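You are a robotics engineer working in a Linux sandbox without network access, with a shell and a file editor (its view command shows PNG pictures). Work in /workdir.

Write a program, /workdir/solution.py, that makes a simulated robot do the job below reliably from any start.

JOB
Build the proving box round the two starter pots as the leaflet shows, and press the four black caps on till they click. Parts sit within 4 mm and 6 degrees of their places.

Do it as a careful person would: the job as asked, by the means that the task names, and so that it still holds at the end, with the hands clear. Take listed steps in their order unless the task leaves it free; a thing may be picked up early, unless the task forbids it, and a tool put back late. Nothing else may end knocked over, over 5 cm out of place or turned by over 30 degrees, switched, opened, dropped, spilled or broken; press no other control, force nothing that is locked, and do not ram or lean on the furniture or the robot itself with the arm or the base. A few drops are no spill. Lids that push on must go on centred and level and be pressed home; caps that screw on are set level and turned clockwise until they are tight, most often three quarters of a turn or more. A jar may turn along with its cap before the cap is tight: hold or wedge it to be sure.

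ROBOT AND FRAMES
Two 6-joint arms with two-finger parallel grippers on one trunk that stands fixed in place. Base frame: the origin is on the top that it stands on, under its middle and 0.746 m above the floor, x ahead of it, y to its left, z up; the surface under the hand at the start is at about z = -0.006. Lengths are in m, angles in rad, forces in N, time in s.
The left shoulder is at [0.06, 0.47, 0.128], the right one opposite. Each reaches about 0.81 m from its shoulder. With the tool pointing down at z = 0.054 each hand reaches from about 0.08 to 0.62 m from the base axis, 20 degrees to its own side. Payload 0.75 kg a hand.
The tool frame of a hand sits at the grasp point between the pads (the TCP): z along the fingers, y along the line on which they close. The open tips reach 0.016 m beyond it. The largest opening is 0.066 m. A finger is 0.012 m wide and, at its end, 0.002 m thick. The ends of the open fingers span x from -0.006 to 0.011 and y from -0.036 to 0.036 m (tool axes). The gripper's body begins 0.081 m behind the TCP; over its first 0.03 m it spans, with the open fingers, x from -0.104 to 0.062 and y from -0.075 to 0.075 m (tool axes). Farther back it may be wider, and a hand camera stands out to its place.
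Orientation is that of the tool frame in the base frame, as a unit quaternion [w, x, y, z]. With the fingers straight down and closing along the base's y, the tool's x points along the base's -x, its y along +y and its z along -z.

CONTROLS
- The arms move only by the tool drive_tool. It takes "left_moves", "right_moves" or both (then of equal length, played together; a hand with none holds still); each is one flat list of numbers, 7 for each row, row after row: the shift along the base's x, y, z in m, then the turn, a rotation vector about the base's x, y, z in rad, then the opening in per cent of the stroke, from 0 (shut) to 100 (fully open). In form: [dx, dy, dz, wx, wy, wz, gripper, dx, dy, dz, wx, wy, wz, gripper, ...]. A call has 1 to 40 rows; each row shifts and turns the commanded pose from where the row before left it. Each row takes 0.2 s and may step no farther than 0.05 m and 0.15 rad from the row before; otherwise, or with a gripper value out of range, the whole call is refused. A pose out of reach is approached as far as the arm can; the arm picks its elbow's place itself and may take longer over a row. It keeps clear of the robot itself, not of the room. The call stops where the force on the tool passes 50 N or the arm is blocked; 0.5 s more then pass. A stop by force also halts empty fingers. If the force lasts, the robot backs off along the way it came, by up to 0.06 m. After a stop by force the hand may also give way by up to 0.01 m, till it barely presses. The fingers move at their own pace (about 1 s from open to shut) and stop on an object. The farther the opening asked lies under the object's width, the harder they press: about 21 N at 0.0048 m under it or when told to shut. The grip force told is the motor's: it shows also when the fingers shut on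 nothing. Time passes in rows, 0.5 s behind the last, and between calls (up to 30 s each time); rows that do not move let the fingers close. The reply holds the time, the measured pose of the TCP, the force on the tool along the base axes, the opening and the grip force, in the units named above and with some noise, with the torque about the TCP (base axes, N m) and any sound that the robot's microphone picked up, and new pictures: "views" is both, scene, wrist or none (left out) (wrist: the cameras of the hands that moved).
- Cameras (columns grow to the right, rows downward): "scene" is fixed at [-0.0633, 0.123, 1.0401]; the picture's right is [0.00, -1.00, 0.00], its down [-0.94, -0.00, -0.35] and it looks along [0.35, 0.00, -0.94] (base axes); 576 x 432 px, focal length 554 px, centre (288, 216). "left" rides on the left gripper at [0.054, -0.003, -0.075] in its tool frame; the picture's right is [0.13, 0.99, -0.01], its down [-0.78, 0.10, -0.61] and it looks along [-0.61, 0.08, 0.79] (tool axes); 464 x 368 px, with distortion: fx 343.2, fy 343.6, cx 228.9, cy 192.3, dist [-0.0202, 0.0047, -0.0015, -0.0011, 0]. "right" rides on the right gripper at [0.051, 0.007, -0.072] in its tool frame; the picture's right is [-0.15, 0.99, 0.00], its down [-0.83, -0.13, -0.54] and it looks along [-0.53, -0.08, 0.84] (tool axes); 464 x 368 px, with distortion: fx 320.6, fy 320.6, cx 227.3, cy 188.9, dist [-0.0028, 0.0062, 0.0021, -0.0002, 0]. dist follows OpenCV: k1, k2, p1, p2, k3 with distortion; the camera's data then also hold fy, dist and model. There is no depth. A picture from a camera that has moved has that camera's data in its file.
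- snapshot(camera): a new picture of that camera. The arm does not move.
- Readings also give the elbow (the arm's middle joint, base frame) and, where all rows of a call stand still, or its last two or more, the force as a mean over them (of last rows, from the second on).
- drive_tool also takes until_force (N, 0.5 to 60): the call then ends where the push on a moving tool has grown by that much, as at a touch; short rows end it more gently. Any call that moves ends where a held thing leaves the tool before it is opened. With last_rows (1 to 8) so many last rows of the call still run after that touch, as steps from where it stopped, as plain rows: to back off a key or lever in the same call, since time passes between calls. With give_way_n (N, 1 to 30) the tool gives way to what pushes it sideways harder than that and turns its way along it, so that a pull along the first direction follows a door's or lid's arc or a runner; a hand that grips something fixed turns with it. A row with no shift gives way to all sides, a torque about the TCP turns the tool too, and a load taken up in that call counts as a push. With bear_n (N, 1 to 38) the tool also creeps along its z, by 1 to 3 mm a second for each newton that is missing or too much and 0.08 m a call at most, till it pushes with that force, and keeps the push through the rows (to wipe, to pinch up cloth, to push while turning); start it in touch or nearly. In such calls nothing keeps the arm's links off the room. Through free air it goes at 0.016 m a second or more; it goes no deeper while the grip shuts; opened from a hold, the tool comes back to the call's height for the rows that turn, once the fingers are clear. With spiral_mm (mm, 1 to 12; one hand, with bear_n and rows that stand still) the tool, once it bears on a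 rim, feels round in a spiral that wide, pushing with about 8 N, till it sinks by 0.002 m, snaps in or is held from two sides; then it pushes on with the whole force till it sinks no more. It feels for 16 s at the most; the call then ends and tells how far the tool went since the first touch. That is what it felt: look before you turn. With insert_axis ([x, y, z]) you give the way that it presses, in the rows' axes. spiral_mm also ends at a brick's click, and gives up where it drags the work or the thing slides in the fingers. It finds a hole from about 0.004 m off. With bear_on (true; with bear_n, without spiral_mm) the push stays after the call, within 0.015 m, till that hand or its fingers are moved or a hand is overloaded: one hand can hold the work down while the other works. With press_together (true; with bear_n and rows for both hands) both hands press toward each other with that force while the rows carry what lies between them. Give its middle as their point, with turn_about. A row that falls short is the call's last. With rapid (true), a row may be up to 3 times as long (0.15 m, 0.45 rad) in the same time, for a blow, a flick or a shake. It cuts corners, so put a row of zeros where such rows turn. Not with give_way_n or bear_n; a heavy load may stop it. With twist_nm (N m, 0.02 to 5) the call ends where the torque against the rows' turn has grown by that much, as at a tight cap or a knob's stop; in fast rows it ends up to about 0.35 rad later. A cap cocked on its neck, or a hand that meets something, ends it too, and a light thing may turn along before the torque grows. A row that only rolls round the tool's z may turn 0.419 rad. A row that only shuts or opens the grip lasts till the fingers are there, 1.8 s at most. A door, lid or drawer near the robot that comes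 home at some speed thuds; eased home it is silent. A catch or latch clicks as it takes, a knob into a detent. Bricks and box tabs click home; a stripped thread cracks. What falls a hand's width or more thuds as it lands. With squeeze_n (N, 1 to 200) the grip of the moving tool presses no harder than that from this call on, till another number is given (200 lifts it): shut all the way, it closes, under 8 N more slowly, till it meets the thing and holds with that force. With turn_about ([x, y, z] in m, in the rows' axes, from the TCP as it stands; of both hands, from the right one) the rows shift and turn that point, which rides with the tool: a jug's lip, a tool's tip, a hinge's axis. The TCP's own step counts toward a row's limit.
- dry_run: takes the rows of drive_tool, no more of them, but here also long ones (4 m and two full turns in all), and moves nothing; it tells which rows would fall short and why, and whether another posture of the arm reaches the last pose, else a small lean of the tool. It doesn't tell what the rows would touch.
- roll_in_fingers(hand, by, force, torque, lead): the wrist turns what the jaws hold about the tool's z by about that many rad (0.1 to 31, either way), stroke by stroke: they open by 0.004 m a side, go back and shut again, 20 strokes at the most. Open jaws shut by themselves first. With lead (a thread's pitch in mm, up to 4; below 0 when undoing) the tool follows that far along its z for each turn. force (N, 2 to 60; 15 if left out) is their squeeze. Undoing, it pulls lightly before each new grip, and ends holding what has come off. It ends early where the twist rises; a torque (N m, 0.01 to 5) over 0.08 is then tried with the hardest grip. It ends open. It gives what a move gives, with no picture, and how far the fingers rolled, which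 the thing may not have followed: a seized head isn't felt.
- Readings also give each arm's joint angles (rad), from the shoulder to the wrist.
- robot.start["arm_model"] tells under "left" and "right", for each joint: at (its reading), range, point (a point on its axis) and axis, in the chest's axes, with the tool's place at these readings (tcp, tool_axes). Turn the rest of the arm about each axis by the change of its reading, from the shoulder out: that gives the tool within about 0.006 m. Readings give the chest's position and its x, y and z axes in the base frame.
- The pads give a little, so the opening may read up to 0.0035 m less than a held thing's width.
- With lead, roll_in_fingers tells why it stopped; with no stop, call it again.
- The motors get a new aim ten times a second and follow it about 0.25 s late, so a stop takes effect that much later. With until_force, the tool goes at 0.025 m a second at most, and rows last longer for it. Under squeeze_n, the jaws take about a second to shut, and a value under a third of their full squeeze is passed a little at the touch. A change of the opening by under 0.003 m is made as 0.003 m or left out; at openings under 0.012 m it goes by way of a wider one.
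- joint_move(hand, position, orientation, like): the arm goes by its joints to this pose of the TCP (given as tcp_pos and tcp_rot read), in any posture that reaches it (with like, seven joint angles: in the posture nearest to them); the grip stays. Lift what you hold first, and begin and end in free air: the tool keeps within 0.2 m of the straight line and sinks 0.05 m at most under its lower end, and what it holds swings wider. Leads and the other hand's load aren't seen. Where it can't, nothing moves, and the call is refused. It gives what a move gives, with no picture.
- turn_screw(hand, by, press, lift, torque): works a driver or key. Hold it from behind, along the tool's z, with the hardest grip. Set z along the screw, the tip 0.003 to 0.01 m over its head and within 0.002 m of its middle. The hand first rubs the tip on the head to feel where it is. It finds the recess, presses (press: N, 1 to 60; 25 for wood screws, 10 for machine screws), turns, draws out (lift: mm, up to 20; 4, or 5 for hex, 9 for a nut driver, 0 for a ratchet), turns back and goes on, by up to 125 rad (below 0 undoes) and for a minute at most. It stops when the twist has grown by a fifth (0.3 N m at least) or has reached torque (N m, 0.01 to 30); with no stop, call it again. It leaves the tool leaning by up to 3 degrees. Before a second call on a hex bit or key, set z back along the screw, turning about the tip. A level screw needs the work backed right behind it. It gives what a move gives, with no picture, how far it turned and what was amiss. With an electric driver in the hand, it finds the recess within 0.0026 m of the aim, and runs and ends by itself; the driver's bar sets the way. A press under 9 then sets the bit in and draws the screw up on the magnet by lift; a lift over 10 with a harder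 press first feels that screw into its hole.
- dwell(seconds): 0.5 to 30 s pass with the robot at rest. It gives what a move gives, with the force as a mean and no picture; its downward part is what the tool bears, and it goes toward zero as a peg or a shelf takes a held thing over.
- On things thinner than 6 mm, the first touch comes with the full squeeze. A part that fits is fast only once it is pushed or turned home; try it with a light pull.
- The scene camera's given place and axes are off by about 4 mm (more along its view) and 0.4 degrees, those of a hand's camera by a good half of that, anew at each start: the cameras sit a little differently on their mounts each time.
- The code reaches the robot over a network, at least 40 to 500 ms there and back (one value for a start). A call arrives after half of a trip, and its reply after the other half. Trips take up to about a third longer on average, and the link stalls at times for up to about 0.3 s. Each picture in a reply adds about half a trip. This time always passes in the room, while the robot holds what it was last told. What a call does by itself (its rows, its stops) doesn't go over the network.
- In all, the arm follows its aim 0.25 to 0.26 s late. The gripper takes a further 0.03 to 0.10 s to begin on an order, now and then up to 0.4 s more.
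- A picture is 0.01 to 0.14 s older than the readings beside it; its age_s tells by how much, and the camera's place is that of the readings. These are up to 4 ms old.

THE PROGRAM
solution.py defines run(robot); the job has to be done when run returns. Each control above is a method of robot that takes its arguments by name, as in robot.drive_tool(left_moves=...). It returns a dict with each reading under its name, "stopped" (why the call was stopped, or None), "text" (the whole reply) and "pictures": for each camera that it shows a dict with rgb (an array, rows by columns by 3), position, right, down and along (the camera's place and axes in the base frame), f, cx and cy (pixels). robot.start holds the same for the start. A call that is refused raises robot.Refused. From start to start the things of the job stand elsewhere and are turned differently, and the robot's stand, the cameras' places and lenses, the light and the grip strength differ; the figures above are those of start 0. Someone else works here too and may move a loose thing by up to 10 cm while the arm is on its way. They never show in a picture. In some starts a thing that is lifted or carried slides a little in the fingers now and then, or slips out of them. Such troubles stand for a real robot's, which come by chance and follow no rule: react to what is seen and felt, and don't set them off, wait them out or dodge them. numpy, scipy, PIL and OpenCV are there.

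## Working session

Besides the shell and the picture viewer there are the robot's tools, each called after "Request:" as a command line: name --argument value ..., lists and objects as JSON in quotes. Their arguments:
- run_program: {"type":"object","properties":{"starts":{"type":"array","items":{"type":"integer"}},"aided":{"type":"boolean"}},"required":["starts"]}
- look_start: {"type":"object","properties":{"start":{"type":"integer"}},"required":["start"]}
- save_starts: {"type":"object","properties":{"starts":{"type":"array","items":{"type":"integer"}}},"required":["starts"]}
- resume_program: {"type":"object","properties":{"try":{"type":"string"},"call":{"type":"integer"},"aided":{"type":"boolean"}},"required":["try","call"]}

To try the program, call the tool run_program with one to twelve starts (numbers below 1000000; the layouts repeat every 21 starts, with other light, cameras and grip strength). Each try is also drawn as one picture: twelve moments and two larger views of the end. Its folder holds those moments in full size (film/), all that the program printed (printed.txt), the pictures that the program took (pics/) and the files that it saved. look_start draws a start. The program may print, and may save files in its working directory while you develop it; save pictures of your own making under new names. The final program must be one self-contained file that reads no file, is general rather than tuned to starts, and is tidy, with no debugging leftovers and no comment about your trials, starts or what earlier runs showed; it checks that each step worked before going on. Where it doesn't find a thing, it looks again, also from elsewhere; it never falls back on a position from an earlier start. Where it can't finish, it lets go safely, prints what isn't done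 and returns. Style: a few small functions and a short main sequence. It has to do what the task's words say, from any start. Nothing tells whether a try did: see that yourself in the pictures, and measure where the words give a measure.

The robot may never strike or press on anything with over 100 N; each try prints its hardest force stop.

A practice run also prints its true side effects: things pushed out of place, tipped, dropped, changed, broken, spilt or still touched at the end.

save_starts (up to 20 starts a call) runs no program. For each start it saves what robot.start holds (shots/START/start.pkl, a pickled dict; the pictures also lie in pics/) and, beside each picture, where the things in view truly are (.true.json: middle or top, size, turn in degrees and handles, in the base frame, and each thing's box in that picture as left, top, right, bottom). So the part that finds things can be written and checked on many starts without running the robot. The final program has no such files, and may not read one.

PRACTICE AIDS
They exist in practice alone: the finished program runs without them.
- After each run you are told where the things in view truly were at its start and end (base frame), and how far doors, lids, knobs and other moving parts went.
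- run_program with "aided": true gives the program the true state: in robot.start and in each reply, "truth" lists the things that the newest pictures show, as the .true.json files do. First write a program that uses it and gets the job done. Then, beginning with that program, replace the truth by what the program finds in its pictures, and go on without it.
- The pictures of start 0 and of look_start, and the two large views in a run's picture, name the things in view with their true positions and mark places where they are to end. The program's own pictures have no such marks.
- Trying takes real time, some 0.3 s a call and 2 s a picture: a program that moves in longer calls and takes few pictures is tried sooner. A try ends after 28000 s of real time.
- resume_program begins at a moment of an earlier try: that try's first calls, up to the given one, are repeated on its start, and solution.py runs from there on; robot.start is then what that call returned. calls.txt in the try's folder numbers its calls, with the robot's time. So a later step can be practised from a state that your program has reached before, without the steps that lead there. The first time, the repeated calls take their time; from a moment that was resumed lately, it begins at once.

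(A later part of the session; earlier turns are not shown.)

```bash
cd /workdir && cat src/a_math.py src/b_shapes.py src/c_world.py
```

```text
"""Builds the proving box round the two starter pots with two soft arms.

Every part has a model made of convex pieces. The edges of these models are fitted to the
pictures, and one Kalman filter holds the parts' poses together with the errors of the arms
and cameras. One hand carries a part while the camera of the other one watches it.
"""
import os

os.environ.setdefault("OPENBLAS_NUM_THREADS", "1")

import contextlib
import copy
import functools
import itertools
import math
from types import SimpleNamespace

import cv2
import numpy as np
from scipy.ndimage import distance_transform_edt, map_coordinates
from scipy.optimize import linear_sum_assignment
from scipy.spatial import ConvexHull, cKDTree
from scipy.spatial.transform import Rotation
from scipy.special import ndtr

cv2.setNumThreads(1)

MM = 0.001
DEG = math.pi / 180
EX, EY, EZ = np.eye(3)
RANDOM = np.random.default_rng(0)
norm = np.linalg.norm


class Trouble(Exception):
    """A step did not work."""


# ---------------------------------------------------------------- geometry

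def unit(vectors):
    return vectors / (norm(vectors, axis=-1, keepdims=True) + 1e-12)


def rot(vector):
    return cv2.Rodrigues(np.asarray(vector, float))[0]


def rotvec(matrix):
    return Rotation.from_matrix(matrix[:3, :3]).as_rotvec()


def frame(position=(0, 0, 0), axes=None):
    pose = np.eye(4)
    pose[:3, 3] = position
    if axes is not None:
        pose[:3, :3] = axes
    return pose


def turn(vector):
    return frame(axes=rot(vector))


def inverse(pose):
    return frame(-pose[:3, 3] @ pose[:3, :3], pose[:3, :3].T)


def apply(pose, points):
    return np.asarray(points) @ pose[:3, :3].T + pose[:3, 3]


def difference(goal, pose):
    """The shift and the turn, along and about the base axes, that lead from pose to goal."""
    return np.r_[goal[:3, 3] - pose[:3, 3], rotvec(goal[:3, :3] @ pose[:3, :3].T)]


def stepped(pose, step):
    return frame(pose[:3, 3] + step[:3], rot(step[3:]) @ pose[:3, :3])


def raised(pose, height):
    return frame(height * EZ) @ pose


def backed(pose, distance):
    return pose @ frame(-distance * EZ)


def heading(pose):
    return math.atan2(pose[1, 0], pose[0, 0])


def adjoint(pose):
    x, y, z = pose[:3, 3]
    matrix = np.zeros((6, 6))
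    matrix[:3, :3] = matrix[3:, 3:] = pose[:3, :3]
    matrix[:3, 3:] = np.array([[0, -z, y], [z, 0, -x], [-y, x, 0]]) @ pose[:3, :3]
    return matrix


# ---------------------------------------------------------------- kinematics

UPPER_ARM, FOREARM, HAND = np.array([0.0595, 0, 0.3]), 0.3, 0.1998
JOINT_AXES = (2, 1, 1, 2, 1, 2)
JOINT_PLACES = ((0, 0, 0), (0, 0, 0), UPPER_ARM, (0, 0, FOREARM), (0, 0, 0), (0, 0, 0))
DOWN = np.diag([-1.0, 1.0, -1.0])


def joint_frames(shoulder, angles):
    """The frames of the six joints and, last, of the tool."""
    pose, frames = frame(shoulder), []
    for (x, y, z), axis, angle in zip(JOINT_PLACES, JOINT_AXES, angles):
        c, s = math.cos(angle), math.sin(angle)
        if axis == 2:
            pose = pose @ [[c, -s, 0, x], [s, c, 0, y], [0, 0, 1, z], [0, 0, 0, 1]]
        else:
            pose = pose @ [[c, 0, s, x], [0, 1, 0, y], [-s, 0, c, z], [0, 0, 0, 1]]
        frames.append(pose)
    return frames + [pose @ frame(HAND * EZ)]


def tool_pose(shoulder, angles):
    return joint_frames(shoulder, angles)[-1]


def jacobian(shoulder, angles, point=(0, 0, 0)):
    frames = joint_frames(shoulder, angles)
    axes = np.array([pose[:3, axis] for pose, axis in zip(frames, JOINT_AXES)])
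    levers = point - np.array([pose[:3, 3] for pose in frames[:6]])
    return np.hstack([np.cross(axes, levers), axes]).T


def joint_angles(shoulder, pose):
    """The elbow-up posture that puts the tool at pose, or None."""
    x, y, z = pose[:3, 3] - HAND * pose[:3, 2] - shoulder
    upper, crook = math.hypot(*UPPER_ARM), math.atan2(UPPER_ARM[0], UPPER_ARM[2])
    cosine = (x * x + y * y + z * z - upper ** 2 - FOREARM ** 2) / (2 * upper * FOREARM)
    if abs(cosine) > 1:
        return None
    bend, waist = math.acos(cosine), math.atan2(y, x)
    pitch = math.atan2(math.hypot(x, y), z) - math.atan2(FOREARM * math.sin(bend), upper + FOREARM * cosine)
    wrist = (rot(EZ * waist) @ rot(EY * (pitch + bend))).T @ pose[:3, :3]
    return np.array([waist, pitch - crook, bend + crook, math.atan2(wrist[1, 2], wrist[0, 2]),
                     math.atan2(math.hypot(wrist[0, 2], wrist[1, 2]), wrist[2, 2]),
                     math.atan2(wrist[2, 1], -wrist[2, 0])])


def gravity_torques(shoulder, angles):
    """Roughly what the arm's own weight puts on each joint."""
    frames = joint_frames(shoulder, angles)
    masses = ((1, (0.02, 0, 0.22), 0.8), (2, (0, 0, 0.19), 0.73), (5, (-0.01, 0, 0.09), 0.87))
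    torques = np.zeros(6)
    for link, middle, mass in masses:
        for joint in range(link + 1):
            lever = apply(frames[link], middle) - frames[joint][:3, 3]
            axis = frames[joint][:3, JOINT_AXES[joint]]
            torques[joint] += 9.81 * mass * (lever[0] * axis[1] - lever[1] * axis[0])
    return torques


# ---------------------------------------------------------------- shapes

# Log brightness, red less green and green less blue of each material, and how much they vary.
MATERIALS = {
    "unknown": ((-0.6, 0.05, 0.1), (1.5, 0.6, 0.6)),
    "table": ((-0.33, 0.14, 0.3), (0.22, 0.07, 0.13)),
    "mat": ((-0.7, -0.13, -0.075), (0.2, 0.035, 0.03)),
    "holder": ((-0.9, -0.13, -0.075), (0.25, 0.04, 0.035)),
    "black": ((-1.15, -0.01, -0.04), (0.25, 0.05, 0.04)),
    "hole": ((-1.5, 0.18, 0.15), (0.35, 0.13, 0.17)),
    "walnut": ((-0.93, 0.3, 0.11), (0.25, 0.09, 0.09)),
    "beech": ((-0.48, 0.26, 0.34), (0.24, 0.08, 0.14)),
    "groove": ((-1.1, 0.25, 0.22), (0.3, 0.1, 0.14)),
    "white": ((-0.05, 0.01, 0.01), (0.2, 0.04, 0.05)),
    "steel": ((-0.35, 0.04, 0.06), (0.35, 0.07, 0.11)),
    "green": ((-0.72, -0.29, 0.13), (0.2, 0.08, 0.06)),
    "red": ((-0.62, 0.92, 0.02), (0.2, 0.2, 0.26)),
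    "blue": ((-0.58, -0.36, -0.37), (0.18, 0.14, 0.09)),
    "jar": ((-0.55, 0.12, 0.12), (0.25, 0.12, 0.14)),
    "glass": ((-0.5, -0.23, -0.085), (0.18, 0.03, 0.03)),
    "glass before table": ((-0.25, 0, 0.2), (0.15, 0.04, 0.06)),
    "cap": ((-1.05, 0.02, 0.02), (0.28, 0.05, 0.09)),
}
MATERIAL = {name: number for number, name in enumerate(MATERIALS)}
COLOURS, COLOUR_SPREADS = np.array(list(MATERIALS.values())).transpose(1, 0, 2)


def piece(corners, material, face=None, sharp=True, margin=1.5):
    """A convex piece (mm). Only sharp pieces lend their edges; with face, only that face's."""
    return SimpleNamespace(corners=np.array(corners, float) * MM, material=MATERIAL[material],
                           face=face, sharp=sharp, margin=margin * MM)


def span(middle, half):
    return middle - half, middle + half


def block(x, y, z, material, **options):
    ranges = [span(0, side) if np.isscalar(side) else side for side in (x, y, z)]
    return piece(list(itertools.product(*ranges)), material, **options)


def drum(radius, z, material, at=(0, 0), **options):
    radii = np.broadcast_to(radius, len(z))
    sides = 12 if max(radii) < 6 else 20 if max(radii) < 20 else 28
    angles = np.arange(sides) * 2 * math.pi / sides
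    radii = radii * (1 + 3.3 / sides ** 2)
    corners = [(at[0] + r * math.cos(a), at[1] + r * math.sin(a), h) for r, h in zip(radii, z) for a in angles]
    return piece(corners, material, **options)


def hull_faces(corners):
    """The planes of a convex piece, and its edges as (end, end, plane, plane)."""
    hull = ConvexHull(corners)
    normals = hull.equations[:, :3]
    firsts, face_of = np.unique((normals @ normals.T > 1 - 1e-7).argmax(1), return_inverse=True)
    edges = [(*corners[np.intersect1d(hull.simplices[a], hull.simplices[b])], face_of[a], face_of[b])
             for a, others in enumerate(hull.neighbors) for b in others if face_of[a] < face_of[b]]
    return hull.equations[firsts], edges


def surface_points(pieces, spacing):
    points = []
    for item in pieces:
        for triangle in item.corners[ConvexHull(item.corners).simplices]:
            count = int(2 * norm(np.ptp(triangle, axis=0)) / spacing) + 1
            a, b = np.triu_indices(count + 1)
            points.append(np.c_[a, b - a, count - b] / count @ triangle)
    points = np.vstack([item.corners for item in pieces] + points)
    return points[np.unique(np.round(points / spacing) @ (1, 1e3, 1e6), return_index=True)[1]]


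class Shape:
    """Convex pieces, the main one first, with points spread along their edges and a cloud over their faces."""

    def __init__(self, *pieces, grain=4, thin=False):
        self.pieces, self.cloud, self.thin = pieces, surface_points(pieces, grain * MM), thin
        planes, rows = [], []
        for number, item in enumerate(pieces):
            faces, edges = hull_faces(item.corners)
            for start, end, a, b in edges if item.sharp else ():
                if item.face is None or max(faces[[a, b], :3] @ item.face) > 0.999:
                    rows += self.edge_rows(start, end, item.margin, len(planes) + a, len(planes) + b, len(rows))
            planes += [(*face, number) for face in faces]
        self.planes, self.owner = np.array(planes)[:, :4], np.array(planes)[:, 4].astype(int)
        self.firsts = np.searchsorted(self.owner, np.arange(len(pieces)))
        self.materials = np.array([item.material for item in pieces])
        rows = np.array(rows).reshape(-1, 9)
        self.points, self.strides = rows[:, :3], rows[:, 3:6]
        self.faces, self.lines = rows[:, 6:8].astype(int), rows[:, 8].astype(int)
        self.corners = np.vstack([item.corners for item in pieces])
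        self.low, self.high = self.corners.min(0), self.corners.max(0)
        self.middle, self.radius = pieces[0].corners.mean(0), norm(self.high - self.low) / 2

    @staticmethod
    def edge_rows(start, end, margin, face_a, face_b, line):
        length = norm(end - start)
        used = max(length - 2 * margin, min(length, 3 * MM))
        count = int(np.clip(round(used / (3.5 * MM)), 1, 24))
        stride = unit(end - start) * used / count
        return [(*((start + end) / 2 + stride * (k - (count - 1) / 2)), *stride, face_a, face_b, line)
                for k in range(count)]

    def contour(self, eye):
        """The numbers of the points on the outlines and creases that face the eye."""
        grazing = 0.12 * self.thin * norm(eye - self.middle)
        front, normals = (self.planes @ np.append(eye, 1) > grazing)[self.faces], self.planes[self.faces, :3]
        crease = front.all(1) & ((normals[:, 0] * normals[:, 1]).sum(1) < 0.5)
        return np.flatnonzero(crease | (front[:, 0] != front[:, 1]))

    def cast(self, eye, rays):
        """How far each ray goes till it meets the shape, and the plane that it meets."""
        reach, met = np.full(len(rays), np.inf), np.zeros(len(rays), int)
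        slabs = (np.stack([self.low, self.high]) - eye)[:, None] / (rays + 1e-12)
        near = np.flatnonzero(np.maximum(slabs.min(0).max(1), 0) <= slabs.max(0).min(1))
        if len(near):
            rates = (self.planes[:, :3] @ rays[near].T + 1e-12).astype(np.float32)
            times = -(self.planes @ np.append(eye, 1)).astype(np.float32)[:, None] / rates
            entries, exits = np.where(rates < 0, times, -np.inf), np.where(rates < 0, np.inf, times)
            for first, last in zip(self.firsts, [*self.firsts[1:], len(self.planes)]):
                entry = entries[first:last].max(0)
                hit = (entry > 0) & (entry <= exits[first:last].min(0)) & (entry < reach[near])
                reach[near[hit]], met[near[hit]] = entry[hit], first + entries[first:last, hit].argmax(0)
        return reach, met


def fence(x, y, width, z, material, **options):
    """Four walls with these outer half sizes."""
    return [block(*sides, z, material, **options) for sign in (-1, 1)
            for sides in ((x, span(sign * (y - width / 2), width / 2)), (span(sign * (x - width / 2), width / 2), y))]


def top_mark(x, y, height, material):
    return block(x, y, (height - 0.2, height + 0.05), material, face=EZ)


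def round_hole(radius, height, at):
    return drum(radius, (height - 0.2, height + 0.05), "hole", at, face=EZ)


def pot_shape(colour):
    return Shape(drum(26.2, (49, 61.3), colour), drum(25, (0, 49), "jar"), top_mark(20.2, 7.8, 61.3, "white"))


def sheet_shape(half, material):
    outline = ((half - 2, 0), (half, 2), (half, 95), (half - 2, 97))
    corners = [(side * x, y, z) for side in (-1, 1) for y in (-1.5, 1.5) for x, z in outline]
    return Shape(piece(corners, material, margin=3), thin=True)


def finger_shape(side):
    blade = [(8, 0, 17), (-2, 0, 17), (8, 1.2, 17), (-2, 1.2, 17),
             (24.6, 8.5, -66), (-30, 8.2, -66), (26.7, 32, -66), (-30, 32, -66)]
    root = [(16, 8, -30), (16, 30, -30), (24, 4, -50), (27, 13, -46), (27, 42, -46),
            (27, 42, -66), (-30, 42, -66), (-30, 9, -66)]
    return Shape(piece(np.array(blade) * (1, side, 1), "black"),
                 piece(np.array(root) * (1, side, 1), "black", sharp=False), grain=7)


def limb_shape(*boxes, grain):
    return Shape(*[block(*box, "black", sharp=False) for box in boxes], grain=grain)


CORNERS = ((-85, -50), (85, -50), (85, 50), (-85, 50))
BOARD, TENON, POST_TOP, PIN_TOP, LID_TOP, SHELF_TOP, MAT_TOP = 30, 16, 113.7, 133, 8, 22.6, 10
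RING, VENT = 38, (0, 30)

BASE = Shape(block(110, 75, (0, BOARD), "walnut", face=EZ, margin=4),
             *fence(54.2, 30.2, 3.4, (BOARD, 34.6), "white", face=EZ, margin=5),
             *fence(72.2, 39.2, 3.4, (BOARD, 34.6), "white", face=EZ, margin=5),
             *[top_mark(span(x, 6.15), span(y, 6.15), BOARD, "hole") for x, y in CORNERS])
DISH = Shape(block(49.8, 26, (0, 15.5), "steel", face=EZ, margin=7))
SHELF = Shape(block(68, 35, (SHELF_TOP - 5, SHELF_TOP), "beech", face=EZ), block(4.8, 21.5, (SHELF_TOP, 49), "beech"),
              *[block(span(x, 5), 35, (0, SHELF_TOP - 5), "beech") for x in (-63, 63)],
              *[top_mark(span(x, 15.8), span(y, 2.7), SHELF_TOP, "hole") for x in (-RING, RING) for y in (-12, 0, 12)])
RYE, WHEAT = pot_shape("red"), pot_shape("blue")
POST = Shape(block(9.95, 9.95, (TENON, POST_TOP), "beech"), block(5.6, 5.6, (0, TENON), "beech"),
             drum((4, 4, 2.1), (POST_TOP, 128, PIN_TOP), "steel"),
             block((9.8, 10), 2.65, (TENON, POST_TOP), "groove", face=EX),
             block(2.65, (9.8, 10), (TENON, POST_TOP), "groove", face=EY),
             top_mark((5.1, 10), 2.65, POST_TOP, "groove"), top_mark(2.65, (5.1, 10), POST_TOP, "groove"))
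PANEL, PANE = sheet_shape(44.3, "green"), sheet_shape(79.3, "glass")
LID = Shape(block(100, 64.9, (0, LID_TOP), "beech"), block(29.4, span(-16, 6.1), (LID_TOP, 33.6), "walnut", margin=3),
            *[round_hole(4.5, LID_TOP, corner) for corner in CORNERS], round_hole(2.9, LID_TOP, VENT))
CAP = Shape(drum((9.9, 9.9, 8), (0, 15, 16.5), "cap"))
THERMOMETER = Shape(drum(15.8, (42, 56), "steel"), drum((0.7, 2, 2), (0, 4, 42), "steel"))

TUBE = Shape(drum(7, (0, 31), "holder"), round_hole(3, 31, (0, 0)))
LEAFLET = Shape(piece([(x, y + back, z) for x in (-209, 209) for y, z in ((0, 2), (135, 265)) for back in (0, 2)],
                      "white", margin=5), grain=8)

FINGERS = {side: finger_shape(side) for side in (-1, 1)}
GRIPPER = limb_shape((32, 75, (-112, -66)), (32, 38, (-200, -112)), ((32, 64), 22, (-105, -64)),
                     ((-106, -32), 24, (-150, -81)), grain=15)
LIMBS = {1: limb_shape((22, 24, (0, 250)), ((-25, 80), 50, (250, 330)), grain=30),
         2: limb_shape((30, 45, (-30, 90)), (22, 24, (90, 200)), (30, 45, (200, 325)), grain=25), 6: GRIPPER}


# ---------------------------------------------------------------- what is known, and how well

class Numbers:
    """Some uncertain numbers that take up a slot of the filter's state."""

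    def __init__(self, world, value, spread):
        self.world, self.value = world, np.array(value, float)
        size = len(world.covariance)
        self.slot = slice(size, size + len(spread))
        world.covariance = np.pad(world.covariance, (0, len(spread)))
        world.unknowns.append(self)
        self.loosen(spread)

    def loosen(self, spread, axes=None):
        root = np.diag(spread) if axes is None else axes @ np.diag(spread)
        self.world.covariance[self.slot, self.slot] += root @ root.T

    def derive(self, rows):
        """From now on the errors of these numbers are rows times the state's errors."""
        covariance = self.world.covariance
        covariance[self.slot] = rows @ covariance
        covariance[:, self.slot] = covariance @ rows.T

    def rows(self):
        return np.eye(len(self.world.covariance))[self.slot]

    def nudged(self, value, step):
        return value + step


class Link(Numbers):
    """An uncertain rigid offset."""

    def __init__(self, world, pose=np.eye(4), spread=np.zeros(6)):
        super().__init__(world, pose, spread)

    def nudged(self, value, step):
        return value @ frame(step[:3], rot(step[3:]))

    def extend(self, pose, motion):
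        pose = pose @ self.value
        if motion is not None:
            motion[:, self.slot] += adjoint(pose)
        return pose


class Offset:
    """A rigid offset that is known."""

    def __init__(self, pose):
        self.value = pose

    def extend(self, pose, motion):
        return pose @ self.value


class Posture:
    """An arm's joint readings; each joint is off by a constant and sags under its load."""

    def __init__(self, shoulder, errors, readings):
        self.shoulder, self.errors, self.readings = shoulder, errors, readings
        self.effect = np.hstack([np.eye(6), np.diag(gravity_torques(shoulder, readings))])
        self.basis = self.tool = self.rates = None

    @property
    def angles(self):
        return self.readings + self.effect @ self.errors.value

    def extend(self, pose, motion):
        if self.basis is not self.errors.value:
            self.basis, self.tool = self.errors.value, tool_pose(self.shoulder, self.angles)
            self.rates = jacobian(self.shoulder, self.angles) @ self.effect
        if motion is not None:
            motion[:, self.errors.slot] += self.rates
        return self.tool


class Body:
    """Something whose pose is the end of a chain of postures, links and offsets."""

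    def __init__(self, world, chain, shape=None, sized=False):
        self.world, self.chain, self.shape, self.sized = world, chain, shape, sized

    def locate(self, motion=None):
        pose = np.eye(4)
        for item in self.chain:
            pose = item.extend(pose, motion)
        return pose

    pose = property(locate)

    @property
    def scale(self):
        return self.world.scale if self.sized else 1.0

    @property
    def middle(self):
        return apply(self.pose, self.shape.middle * self.scale)

    def motion(self):
        """How the body moves (a twist in the base frame) with each number of the state."""
        motion = np.zeros((6, len(self.world.covariance)))
        self.locate(motion)
        return motion

    def loosen(self, shift, twist, about=None):
        """Adds doubt (mm, degrees) along and about the axes of a frame: by default level, at the origin."""
        about = frame(self.pose[:3, 3]) if about is None else about
        spread = np.r_[np.broadcast_to(shift, 3) * MM, np.broadcast_to(twist, 3) * DEG]
        self.chain[-1].loosen(spread, adjoint(inverse(self.pose) @ about))

    def put(self, pose, parent):
        """Says that the body is at pose and moves with parent."""
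        link = self.chain[-1]
        self.chain, link.value = parent.chain + [link], inverse(parent.pose) @ pose
        link.derive(0 * link.rows())

    def attach(self, parent):
        """Lets the body move with parent from now on; what is known of it stays."""
        pose, link = self.pose, self.chain[-1]
        link.derive(adjoint(inverse(pose)) @ (self.motion() - parent.motion()))
        self.chain, link.value = parent.chain + [link], inverse(parent.pose) @ pose

    def cloud(self):
        return apply(self.pose, self.shape.cloud * self.scale)

    def frozen(self):
        return SimpleNamespace(body=self, shape=self.shape, pose=self.pose, scale=self.scale)


CELL = 0.015
CELLS = np.moveaxis(np.mgrid[:60, :113, :23], 0, -1) * CELL + (-0.09, -0.84, 0.03)


def room_round(free):
    """How far the free room reaches round each cell. Over the arms' feet and high over the table it is always free."""
    x, y, z = np.moveaxis(CELLS, -1, 0)
    own = (abs(y) < 0.59) & ((abs(y) > 0.35) & (x < 0.19) | (z > 0.28) & (x < 0.52))
    return distance_transform_edt(free | own, CELL) - CELL / 2


class World:
    """The state of the Kalman filter and the bodies that are known to be there."""

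    def __init__(self):
        self.covariance, self.unknowns = np.zeros((0, 0)), []
        self.size = Numbers(self, [1.0], [0.05])
        self.table = Body(self, [Link(self, frame(-5 * MM * EZ), (0, 0, 6 * MM, 0.0005, 0.0005, 0))])
        self.bodies, self.arms, self.room = [], [], room_round(False)
        self.lost, self.clicks = None, 0

    @property
    def scale(self):
        return self.size.value[0]

    def lose(self, body, reason):
        """Forgets a body but for the place where it was last, and gives the trouble to raise."""
        self.bodies, self.lost = [other for other in self.bodies if other is not body], body.middle * (1, 1, 0)
        return Trouble(reason)

    def remember(self):
        return [item.value for item in self.unknowns], self.covariance.copy()

    def recall(self, memory, step=None):
        values, covariance = memory
        self.covariance = covariance.copy()
        for item, value in zip(self.unknowns, values):
            item.value = value if step is None else item.nudged(value, step[item.slot])


def cast(solids, eye, rays):
    """What rays from eye meet first among frozen bodies."""
    hit = SimpleNamespace(reach=np.full(len(rays), np.inf), solid=np.full(len(rays), -1),
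                          piece=np.full(len(rays), -1), material=np.zeros(len(rays), int),
                          normal=np.tile(EZ, (len(rays), 1)))
    for number, solid in enumerate(solids):
        shape, axes = solid.shape, solid.pose[:3, :3]
        reach, plane = shape.cast((eye - solid.pose[:3, 3]) @ axes / solid.scale, rays @ axes / solid.scale)
        nearer = np.flatnonzero(reach < hit.reach)
        if len(nearer):
            plane = plane[nearer]
            hit.reach[nearer], hit.solid[nearer], hit.piece[nearer] = reach[nearer], number, shape.owner[plane]
            hit.material[nearer] = shape.materials[shape.owner[plane]]
            hit.normal[nearer] = shape.planes[plane, :3] @ axes.T
    return hit
```

```bash
cd /workdir && cat src/e_arm.py src/f_plan.py
```

```text
# ---------------------------------------------------------------- the arms

SLACK = np.array([0.3 * MM] * 3 + [0.0015] * 3)
PLAY = np.array([5.2, 4.6, 4.5, 3, 3, 5]) / 1000
JUMP = np.array([4, 6, 5.5, 6, 7, 8]) / 1000
STIFFNESS = np.array([43, 225, 215, 78, 48, 10.4])
LOWEST = np.array([-2.0, -1.2, 0.5, -2.0, 0.25, -2.95])
HIGHEST = np.array([2.0, 1.17, 2.7, 2.0, 2.12, 2.95])
STROKE, ALOFT = 0.066, 0.33
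PINCH, TIP = np.array([[3, 0, 10], [3, 0, 17]]) * MM


class ArmModel:
    """Where an arm, its fingers and its camera truly are."""

    def __init__(self, world, name, start):
        self.world, self.name = world, name
        model = start["arm_model"][name]
        self.shoulder = np.add(model["point"][1], (0, 0, start["chest position"][2]))
        sign = np.sign(model["axis"][0][2])
        self.signs = np.array([sign, 1, 1, sign, 1, sign])
        self.errors = Numbers(world, np.zeros(12), [0.015, 0.015, 0.025, 0.04, 0.03, 0.03] + [0.003] * 3 + [0.01] * 3)
        self.posture = Posture(self.shoulder, self.errors, self.readings(start))
        self.slack = Link(world, spread=SLACK)
        self.hand = Body(world, [self, self.slack])
        mount = inverse(tool_pose(self.shoulder, self.posture.readings)) @ camera_pose(start["pictures"][name])
        self.mount = Link(world, mount, [2 * MM, 2 * MM, 3 * MM] + [0.005] * 3)
        self.read(start)
        world.arms.append(self)

    def extend(self, pose, motion):
        return self.posture.extend(pose, motion)

    def readings(self, reply):
        """The joint angles, refined by the tool's position, which is told more finely."""
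        angles = np.delete(reply[self.name + "_joint angles"], 2) * self.signs
        position = tool_pose(self.shoulder, angles)[:3, 3]
        rates = jacobian(self.shoulder, angles, position)[:3]
        return angles + rates.T @ np.linalg.solve(rates @ rates.T + 0.01 * np.eye(3),
                                                  reply[self.name + "_tcp_pos"] - position)

    def read(self, reply):
        readings = self.readings(reply)
        kept = math.exp(-norm(readings - self.posture.readings) / 0.5)
        self.world.covariance[self.slack.slot] *= kept
        self.world.covariance[:, self.slack.slot] *= kept
        self.slack.value = stepped(frame(), kept * difference(self.slack.value, frame()))
        self.slack.loosen(SLACK * math.sqrt(1 - kept ** 2))
        self.posture = Posture(self.shoulder, self.errors, readings)
        self.gap = reply[self.name + "_finger_gap"]
        frames = joint_frames(self.shoulder, self.posture.angles)
        self.limbs = [Body(self.world, [Offset(frames[joint])], shape) for joint, shape in LIMBS.items()]
        self.limbs += self.fingers_at(self.posture, self.slack)

    def fingers_at(self, *chain):
        return [Body(self.world, [*chain, Offset(frame(side * self.gap / 2 * EY))], shape)
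                for side, shape in FINGERS.items()]

    def as_read(self, angles):
        readings = angles + self.posture.readings - self.posture.angles
        return readings + angles - Posture(self.shoulder, self.errors, readings).angles

    def solve(self, pose):
        """The true joint angles for a pose of the tool, or None where it is out of comfortable reach."""
        angles = joint_angles(self.shoulder, pose)
        return angles if angles is not None and (LOWEST < angles).all() and (angles < HIGHEST).all() else None

    def view_of(self, picture, lasting=False):
        """The picture as a view. A lasting view stays valid when the arm has moved on."""
        slack = self.slack
        if lasting:
            slack = Link(self.world, self.slack.value)
            slack.derive(self.slack.rows())
        self.view = View(self, slack, picture)
        return self.view


class Arm(ArmModel):
    """Drives an arm whose joints sag, trail their aims, and move in small jumps."""

    def __init__(self, robot, world, name):
        super().__init__(world, name, robot.start)
        self.robot, self.held, self.opening = robot, None, STROKE
        self.aim = tool_pose(self.shoulder, self.aim_for(self.posture.readings))
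        self.view_of(robot.start["pictures"][name])
        self.intent, self.stops = [], []
        self.home = self.solve(frame((0.3, 0.95 * self.shoulder[1], ALOFT), DOWN))

    @property
    def other(self):
        return next(arm for arm in self.world.arms if arm is not self)

    def aim_for(self, readings, ways=0):
        """The aim under which joints that go these ways (-1 to 1) come to rest at these readings."""
        torques = gravity_torques(self.shoulder, readings)
        return readings + (PLAY + 0.0008 * abs(torques)) * ways - 0.0026 * torques

    def look(self, lasting=False):
        return self.view_of(self.send([], views="wrist")["pictures"][self.name], lasting)

    def send(self, aims, **options):
        """Leads the aim through these joint angles, a row or more for each."""
        rows, percent = [], 100 * self.opening / STROKE
        for pose in (tool_pose(self.shoulder, angles) for angles in aims):
            step = difference(pose, self.aim)
            count = 1 + int(max(norm(step[:3]) / 0.049, norm(step[3:]) / 0.149))
            rows += [[*(step / count).tolist(), percent]] * count
            self.aim = pose
        rows.append([0, 0, 0, 0, 0, 0, percent])
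        for first in range(0, len(rows), 40):
            reply = self.robot.drive_tool(**{self.name + "_moves": sum(rows[first:first + 40], [])}, **options)
            self.heed(reply)
        return reply

    def heed(self, reply):
        gap, sounds = self.gap, str(reply.get("heard"))
        for arm in self.world.arms:
            arm.read(reply)
        self.world.clicks += sounds.count("snap") + sounds.count("click") - sounds.count("pop")
        slipped = self.held and (self.gap < min(0.7 * MM, gap - MM) or "left the tool" in reply["text"])
        if slipped or reply["stopped"] or "out of reach" in reply["text"]:
            self.aim = tool_pose(self.shoulder, self.aim_for(self.posture.readings))
            if slipped:
                part, self.held = self.held, None
                raise self.world.lose(part, "it slipped out of the fingers")
            self.stops.append(self.posture.angles)
            raise Trouble(f"the {self.name} arm was stopped: {reply['stopped'] or 'out of reach'}")

    def follow(self, path, free=True):
        """Goes through true joint angles. In free air, where the joints end tells where the aim truly is."""
        before = last = self.posture.readings
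        ways, aims = np.zeros(6), []
        for goal in map(self.as_read, path):
            ways, last = np.clip(ways + (goal - last) / 0.0015, -1, 1), goal
            aims.append(self.aim_for(goal, ways))
        self.send(aims)
        if free:
            now = self.posture.readings
            possible = np.clip(aims[-1], self.aim_for(now, -1.3), self.aim_for(now, 1.3))
            likely = np.where((abs(ways) > 0.9) & (abs(now - before) > 0.001), self.aim_for(now, ways), possible)
            self.aim = tool_pose(self.shoulder, aims[-1] + np.clip(0.4 * (likely - aims[-1]), -0.02, 0.02))

    def glide(self, goal, pace=12 * MM, free=True):
        """Moves the hand along a straight line, slowing down at the end."""
        start, unslack = self.hand.pose, inverse(self.slack.value)
        step = difference(goal, start)
        length = max(norm(step[:3]), 0.15 * norm(step[3:]))
        path = [joint_angles(self.shoulder, stepped(start, share * step) @ unslack) for share in eased(length / pace)]
        if any(angles is None for angles in path):
            raise Trouble("out of reach")
        self.follow(path, free)

    def settle_at(self, goal, point, tolerances, height=0.0, tries=4, yaw=0.0):
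        """Corrects the hand till a point of it is where a dip by height would bring it to goal.

        The tolerances hold along and about the base axes turned by yaw.
        """
        scales = np.kron(np.eye(2), rot(-EZ * yaw)) / tolerances[:, None]
        for _ in range(tries):
            pose, angles = self.hand.pose @ frame(point), self.posture.angles
            rates, weights = jacobian(self.shoulder, angles, pose[:3, 3]), np.eye(6)
            weights[:, 2] = -rates[:, 1] / rates[2, 1]
            error = scales @ (weights @ difference(goal @ frame(point), pose) - (0, 0, height, 0, 0, 0))
            if norm(error) < 1:
                break
            self.follow([angles + surest_step(scales @ weights @ rates, error)])

    def dip(self, depth, point, further=0.0):
        """Lowers a point of the hand by the shoulder alone, so that the other joints stay put, then further on plumb."""
        angles = self.posture.angles
        rates = jacobian(self.shoulder, angles, apply(self.hand.pose, point))
        swing, plumb = -np.eye(6)[1] / rates[2, 1], -np.linalg.inv(rates)[:, 2]
        stages = (depth + further) * eased(abs(depth + further) / (5 * MM))
        self.follow([angles + min(stage, depth) * swing + max(stage - depth, 0) * plumb for stage in stages], free=False)

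    def bear(self, hardest, point):
        """Lets a point of the hand push straight down, harder and harder till a click is heard, and eases off."""
        rest, clicks = self.aim_for(self.posture.readings), self.world.clicks
        give = -jacobian(self.shoulder, self.posture.angles, apply(self.hand.pose, point))[2] / STIFFNESS
        for force in np.arange(3, hardest + 1, 3):
            self.send([rest + force * give])
            if self.world.clicks != clicks:
                break
        self.send([rest + 0.6 * force * give, rest + 0.3 * force * give, self.aim_for(self.posture.readings)])

    def open_to(self, opening):
        self.opening = min(opening, STROKE)
        self.send([])


def surest_step(rates, error):
    """The step that mends an error best, given that each joint that moves adds an error of its own."""
    choices = []
    for used in list(itertools.product((0, 1), repeat=6))[1:]:
        step = np.linalg.solve((rates * used).T @ (rates * used) + 100 * np.eye(6), error @ rates * used)
        scatter = used * (0.002 ** 2 + 0.5 * np.maximum(JUMP - abs(step), 0) ** 2)
        choices.append((norm(rates @ step - error) ** 2 + (rates ** 2 @ scatter).sum(), step))
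    return min(choices, key=lambda choice: choice[0])[1]


def eased(rows):
    """Shares of a way that takes so many rows at full pace, with a soft start and end."""
    count = 1 + int(1.5 * rows + min(2 * rows, 1.5))
    return (1 - np.cos(np.pi * np.arange(1, count + 1) / count)) / 2


# ---------------------------------------------------------------- finding ways and viewpoints

POLE = 0.035  # The room taken by the scene camera's pole, which rises from the origin and leans back.
FOOT = (0.11, 0.075)  # The radius and the height of the room that an arm keeps clear round its own foot.


def arm_cloud(arm, angles, gap):
    """Points all over an arm in some posture, and the room that each of them should have."""
    frames = joint_frames(arm.shoulder, angles)
    fingers = np.vstack([shape.cloud + side * gap / 2 * EY for side, shape in FINGERS.items()])
    limbs = np.vstack([apply(frames[joint], shape.cloud) for joint, shape in LIMBS.items()])
    wanted = np.r_[4 * MM - 0.1 * fingers[:, 2], np.minimum(0.11 * norm(limbs - frames[6][:3, 3], axis=1), 30 * MM)]
    return np.vstack([apply(frames[6], fingers), limbs]), wanted


class Room:
    """All that an arm and what it holds must keep off."""

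    def __init__(self, arm, ignore=None):
        world, other = arm.world, arm.other
        postures = [other.home] if ignore else [other.posture.angles, *other.intent]
        clouds = [body.cloud() for body in world.bodies if body not in (ignore, arm.held)]
        self.arm, self.floor = arm, world.table.pose[2, 3]
        self.things = cKDTree(np.vstack(clouds + [-EZ]), balanced_tree=False)
        self.other = cKDTree(np.vstack([arm_cloud(other, angles, other.gap)[0] for angles in postures]))
        self.load = np.zeros((0, 3)) if ignore or not arm.held else apply(inverse(arm.hand.pose), arm.held.cloud()[::3])

    def crowding(self, angles, gap, extra=0.0):
        """0 where the arm has all the room it wants, 1 where it touches something. Clutter may be a mere guess."""
        (points, wanted), tool = arm_cloud(self.arm, angles, gap), tool_pose(self.arm.shoulder, angles)
        points = np.vstack([points, apply(tool, self.load)])
        wanted = np.r_[wanted, np.full(len(self.load), 5 * MM)] + extra
        off_foot = (np.c_[norm((points - self.arm.shoulder)[:, :2], axis=1), points[:, 2]] - FOOT).max(1)
        room = np.minimum.reduce([self.things.query(points, distance_upper_bound=0.035 + extra)[0] - MM,
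                                  self.other.query(points, distance_upper_bound=0.06 + extra)[0] - 0.025,
                                  0.7 * (points[:, 2] - self.floor) + 2 * MM,
                                  np.where(norm(points - tool[:3, 3], axis=1) < 0.2, 0.7 * off_foot, 1),
                                  np.hypot(np.maximum(points[:, 0], 0), points[:, 1]) - POLE])
        off_clutter = map_coordinates(self.arm.world.room, (points - CELLS[0, 0, 0]).T / CELL, order=1, mode="nearest")
        intrusion = np.maximum(1 - off_clutter / wanted, 0).sum()
        return max(1 - (room / wanted).min(), 0.7 * intrusion / (intrusion + 3))


def joint_path(arm, corners):
    """Rows that lead through these postures."""
    corners = np.array(corners)
    lengths = [max(norm(step[:3] * (0.5, 0.45, 0.35)) / 0.045, norm(difference(*poses)[3:]) / 0.13, abs(step).max() / 0.2)
               for step, poses in zip(np.diff(corners, axis=0),
                                      itertools.pairwise(tool_pose(arm.shoulder, angles) for angles in corners))]
    marks = np.r_[0, np.cumsum(lengths)] + 1e-9 * np.arange(len(corners))
    return np.array([np.interp(eased(marks[-1]) * marks[-1], marks, column) for column in corners.T]).T


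def lifted(arm, angles, height, inward):
    """The posture with the wrist higher up and nearer to the shoulder."""
    pose = raised(tool_pose(arm.shoulder, angles), height)
    for pull in np.arange(inward, inward + 0.2, 0.02):
        above = joint_angles(arm.shoulder, frame(-pull * rot(EZ * angles[0])[:, 0]) @ pose)
        if above is not None and above[2] > LOWEST[2]:
            above[3:] += np.round((angles - above)[3:] / (2 * np.pi)) * 2 * np.pi
            return np.clip(above, LOWEST, HIGHEST)
    return angles


def path_crowding(room, path, limit):
    places = np.array([tool_pose(room.arm.shoulder, angles)[:3, 3] for angles in path])
    from_ends = np.minimum(norm(places - places[0], axis=1), norm(places - places[-1], axis=1))
    worst = 0.0
    for angles, distance in zip(path, from_ends):
        if worst < limit and distance > 5 * MM:
            worst = max(worst, room.crowding(angles, max(room.arm.gap, room.arm.opening), min(0.3 * distance, 20 * MM)))
    return worst


def clear_way(arm, goal, tries):
    """The lowest clear way to a posture, or None."""
    room, start = Room(arm), arm.posture.angles
    rise = tool_pose(arm.shoulder, goal)[2, 3] - arm.hand.pose[2, 3]
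    best, least = None, 0.75
    for attempt in range(tries):
        height = min(0.03 * attempt, RANDOM.uniform(0.1, 0.25))
        inward = RANDOM.uniform(0, 0.15, 2) * (attempt > 4) * (RANDOM.random(2) < 0.6)
        over = [lifted(arm, start, max(height + min(rise, 0), 0) + max(rise, 0), inward[0]),
                lifted(arm, goal, max(height - max(rise, 0), 0) - min(rise, 0), inward[1])]
        path = joint_path(arm, [start, *over, goal])
        crowding = path_crowding(room, path, least)
        if crowding < least:
            best, least = path, crowding
        if least <= 0.015 * attempt:
            break
    return best


def reach_any(arm, goals):
    """Takes the empty hand to the first of a few postures to which there is a clear way."""
    arm.opening = STROKE
    for goal in itertools.islice(goals, 6):
        path = clear_way(arm, goal, 20)
        if path is not None:
            arm.follow(path)
            return True
    return False


def travel(arm, goal):
    path = None if goal is None else clear_way(arm, goal, 80)
    if path is None:
        raise Trouble(f"no clear way for the {arm.name} arm")
    arm.follow(path)


def park(arm):
    arm.intent = []
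    if abs(arm.home - arm.posture.angles).max() > 0.1:
        travel(arm, arm.home)


def viewpoints(arm, focus, distances, slopes, tries=600):
    """Clear postures from which the hand's camera has focus before it, beyond the fingertips."""
    room, sight = Room(arm), unit(np.array([-0.6, 0, 0.8]))
    for _ in range(tries):
        axes = (rot(EZ * RANDOM.uniform(0, 2 * np.pi)) @ rot(EY * RANDOM.uniform(*slopes) * DEG)
                @ rot(EZ * RANDOM.uniform(0, 2 * np.pi)) @ DOWN @ rot(EY * math.asin(0.6)))
        angles = arm.solve(frame(focus - axes @ (sight * RANDOM.uniform(*distances) + arm.mount.value[:3, 3]), axes))
        if angles is not None and abs(angles[3]) < 1.4 and room.crowding(angles, STROKE, 15 * MM) == 0:
            yield angles


def doubt(part, seat, view=None):
    """How far off the part's feet may lie against what they go into, once the view has been used."""
    world, rows, guides = part.world, [], [guide.part for guide, _ in seat.guides] or [seat.ground]
    for point in apply(part.pose, part.feet):
        motion = part.motion() - min(guides, key=lambda body: norm(body.pose[:3, 3] - point)).motion()
        rows.append((motion[:3] + np.cross(motion[3:].T, point).T) * [[1], [1], [0.3]])
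    rows = np.vstack(rows)
    variance = np.einsum("ij,ij", rows @ world.covariance, rows)
    if view:
        modes = free_modes([view], [part, *seat.landmarks])
        precision = np.eye(modes.shape[1])
        for _, edges in expected_edges([view], [part, *seat.landmarks], modes):
            precision += edges.rates.T * edges.precision @ edges.rates
        rows = rows @ modes
        variance -= np.einsum("ij,ij", rows - rows @ np.linalg.inv(precision), rows)
    return math.sqrt(max(variance, 0) / len(part.feet))


def watch(arm, part, seat):
    """Takes the arm to where its camera tells most about the part's place against the seat."""
    def promise(angles):
        view, posture = copy.copy(arm.view), Posture(arm.shoulder, arm.errors, arm.as_read(angles))
        view.chain = [posture, arm.slack, arm.mount]
        view.robot = arm.fingers_at(posture) + arm.other.limbs
        return doubt(part, seat, view) * (1 + 0.03 * norm(angles - arm.posture.angles))

    focus = (part.middle + part.pose[:3, 3]) / 2
    return any(reach_any(arm, sorted(itertools.islice(viewpoints(arm, focus, distances, (15, 80)), 25), key=promise))
               for distances in ((0.17, 0.3), (0.3, 0.5)))
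```

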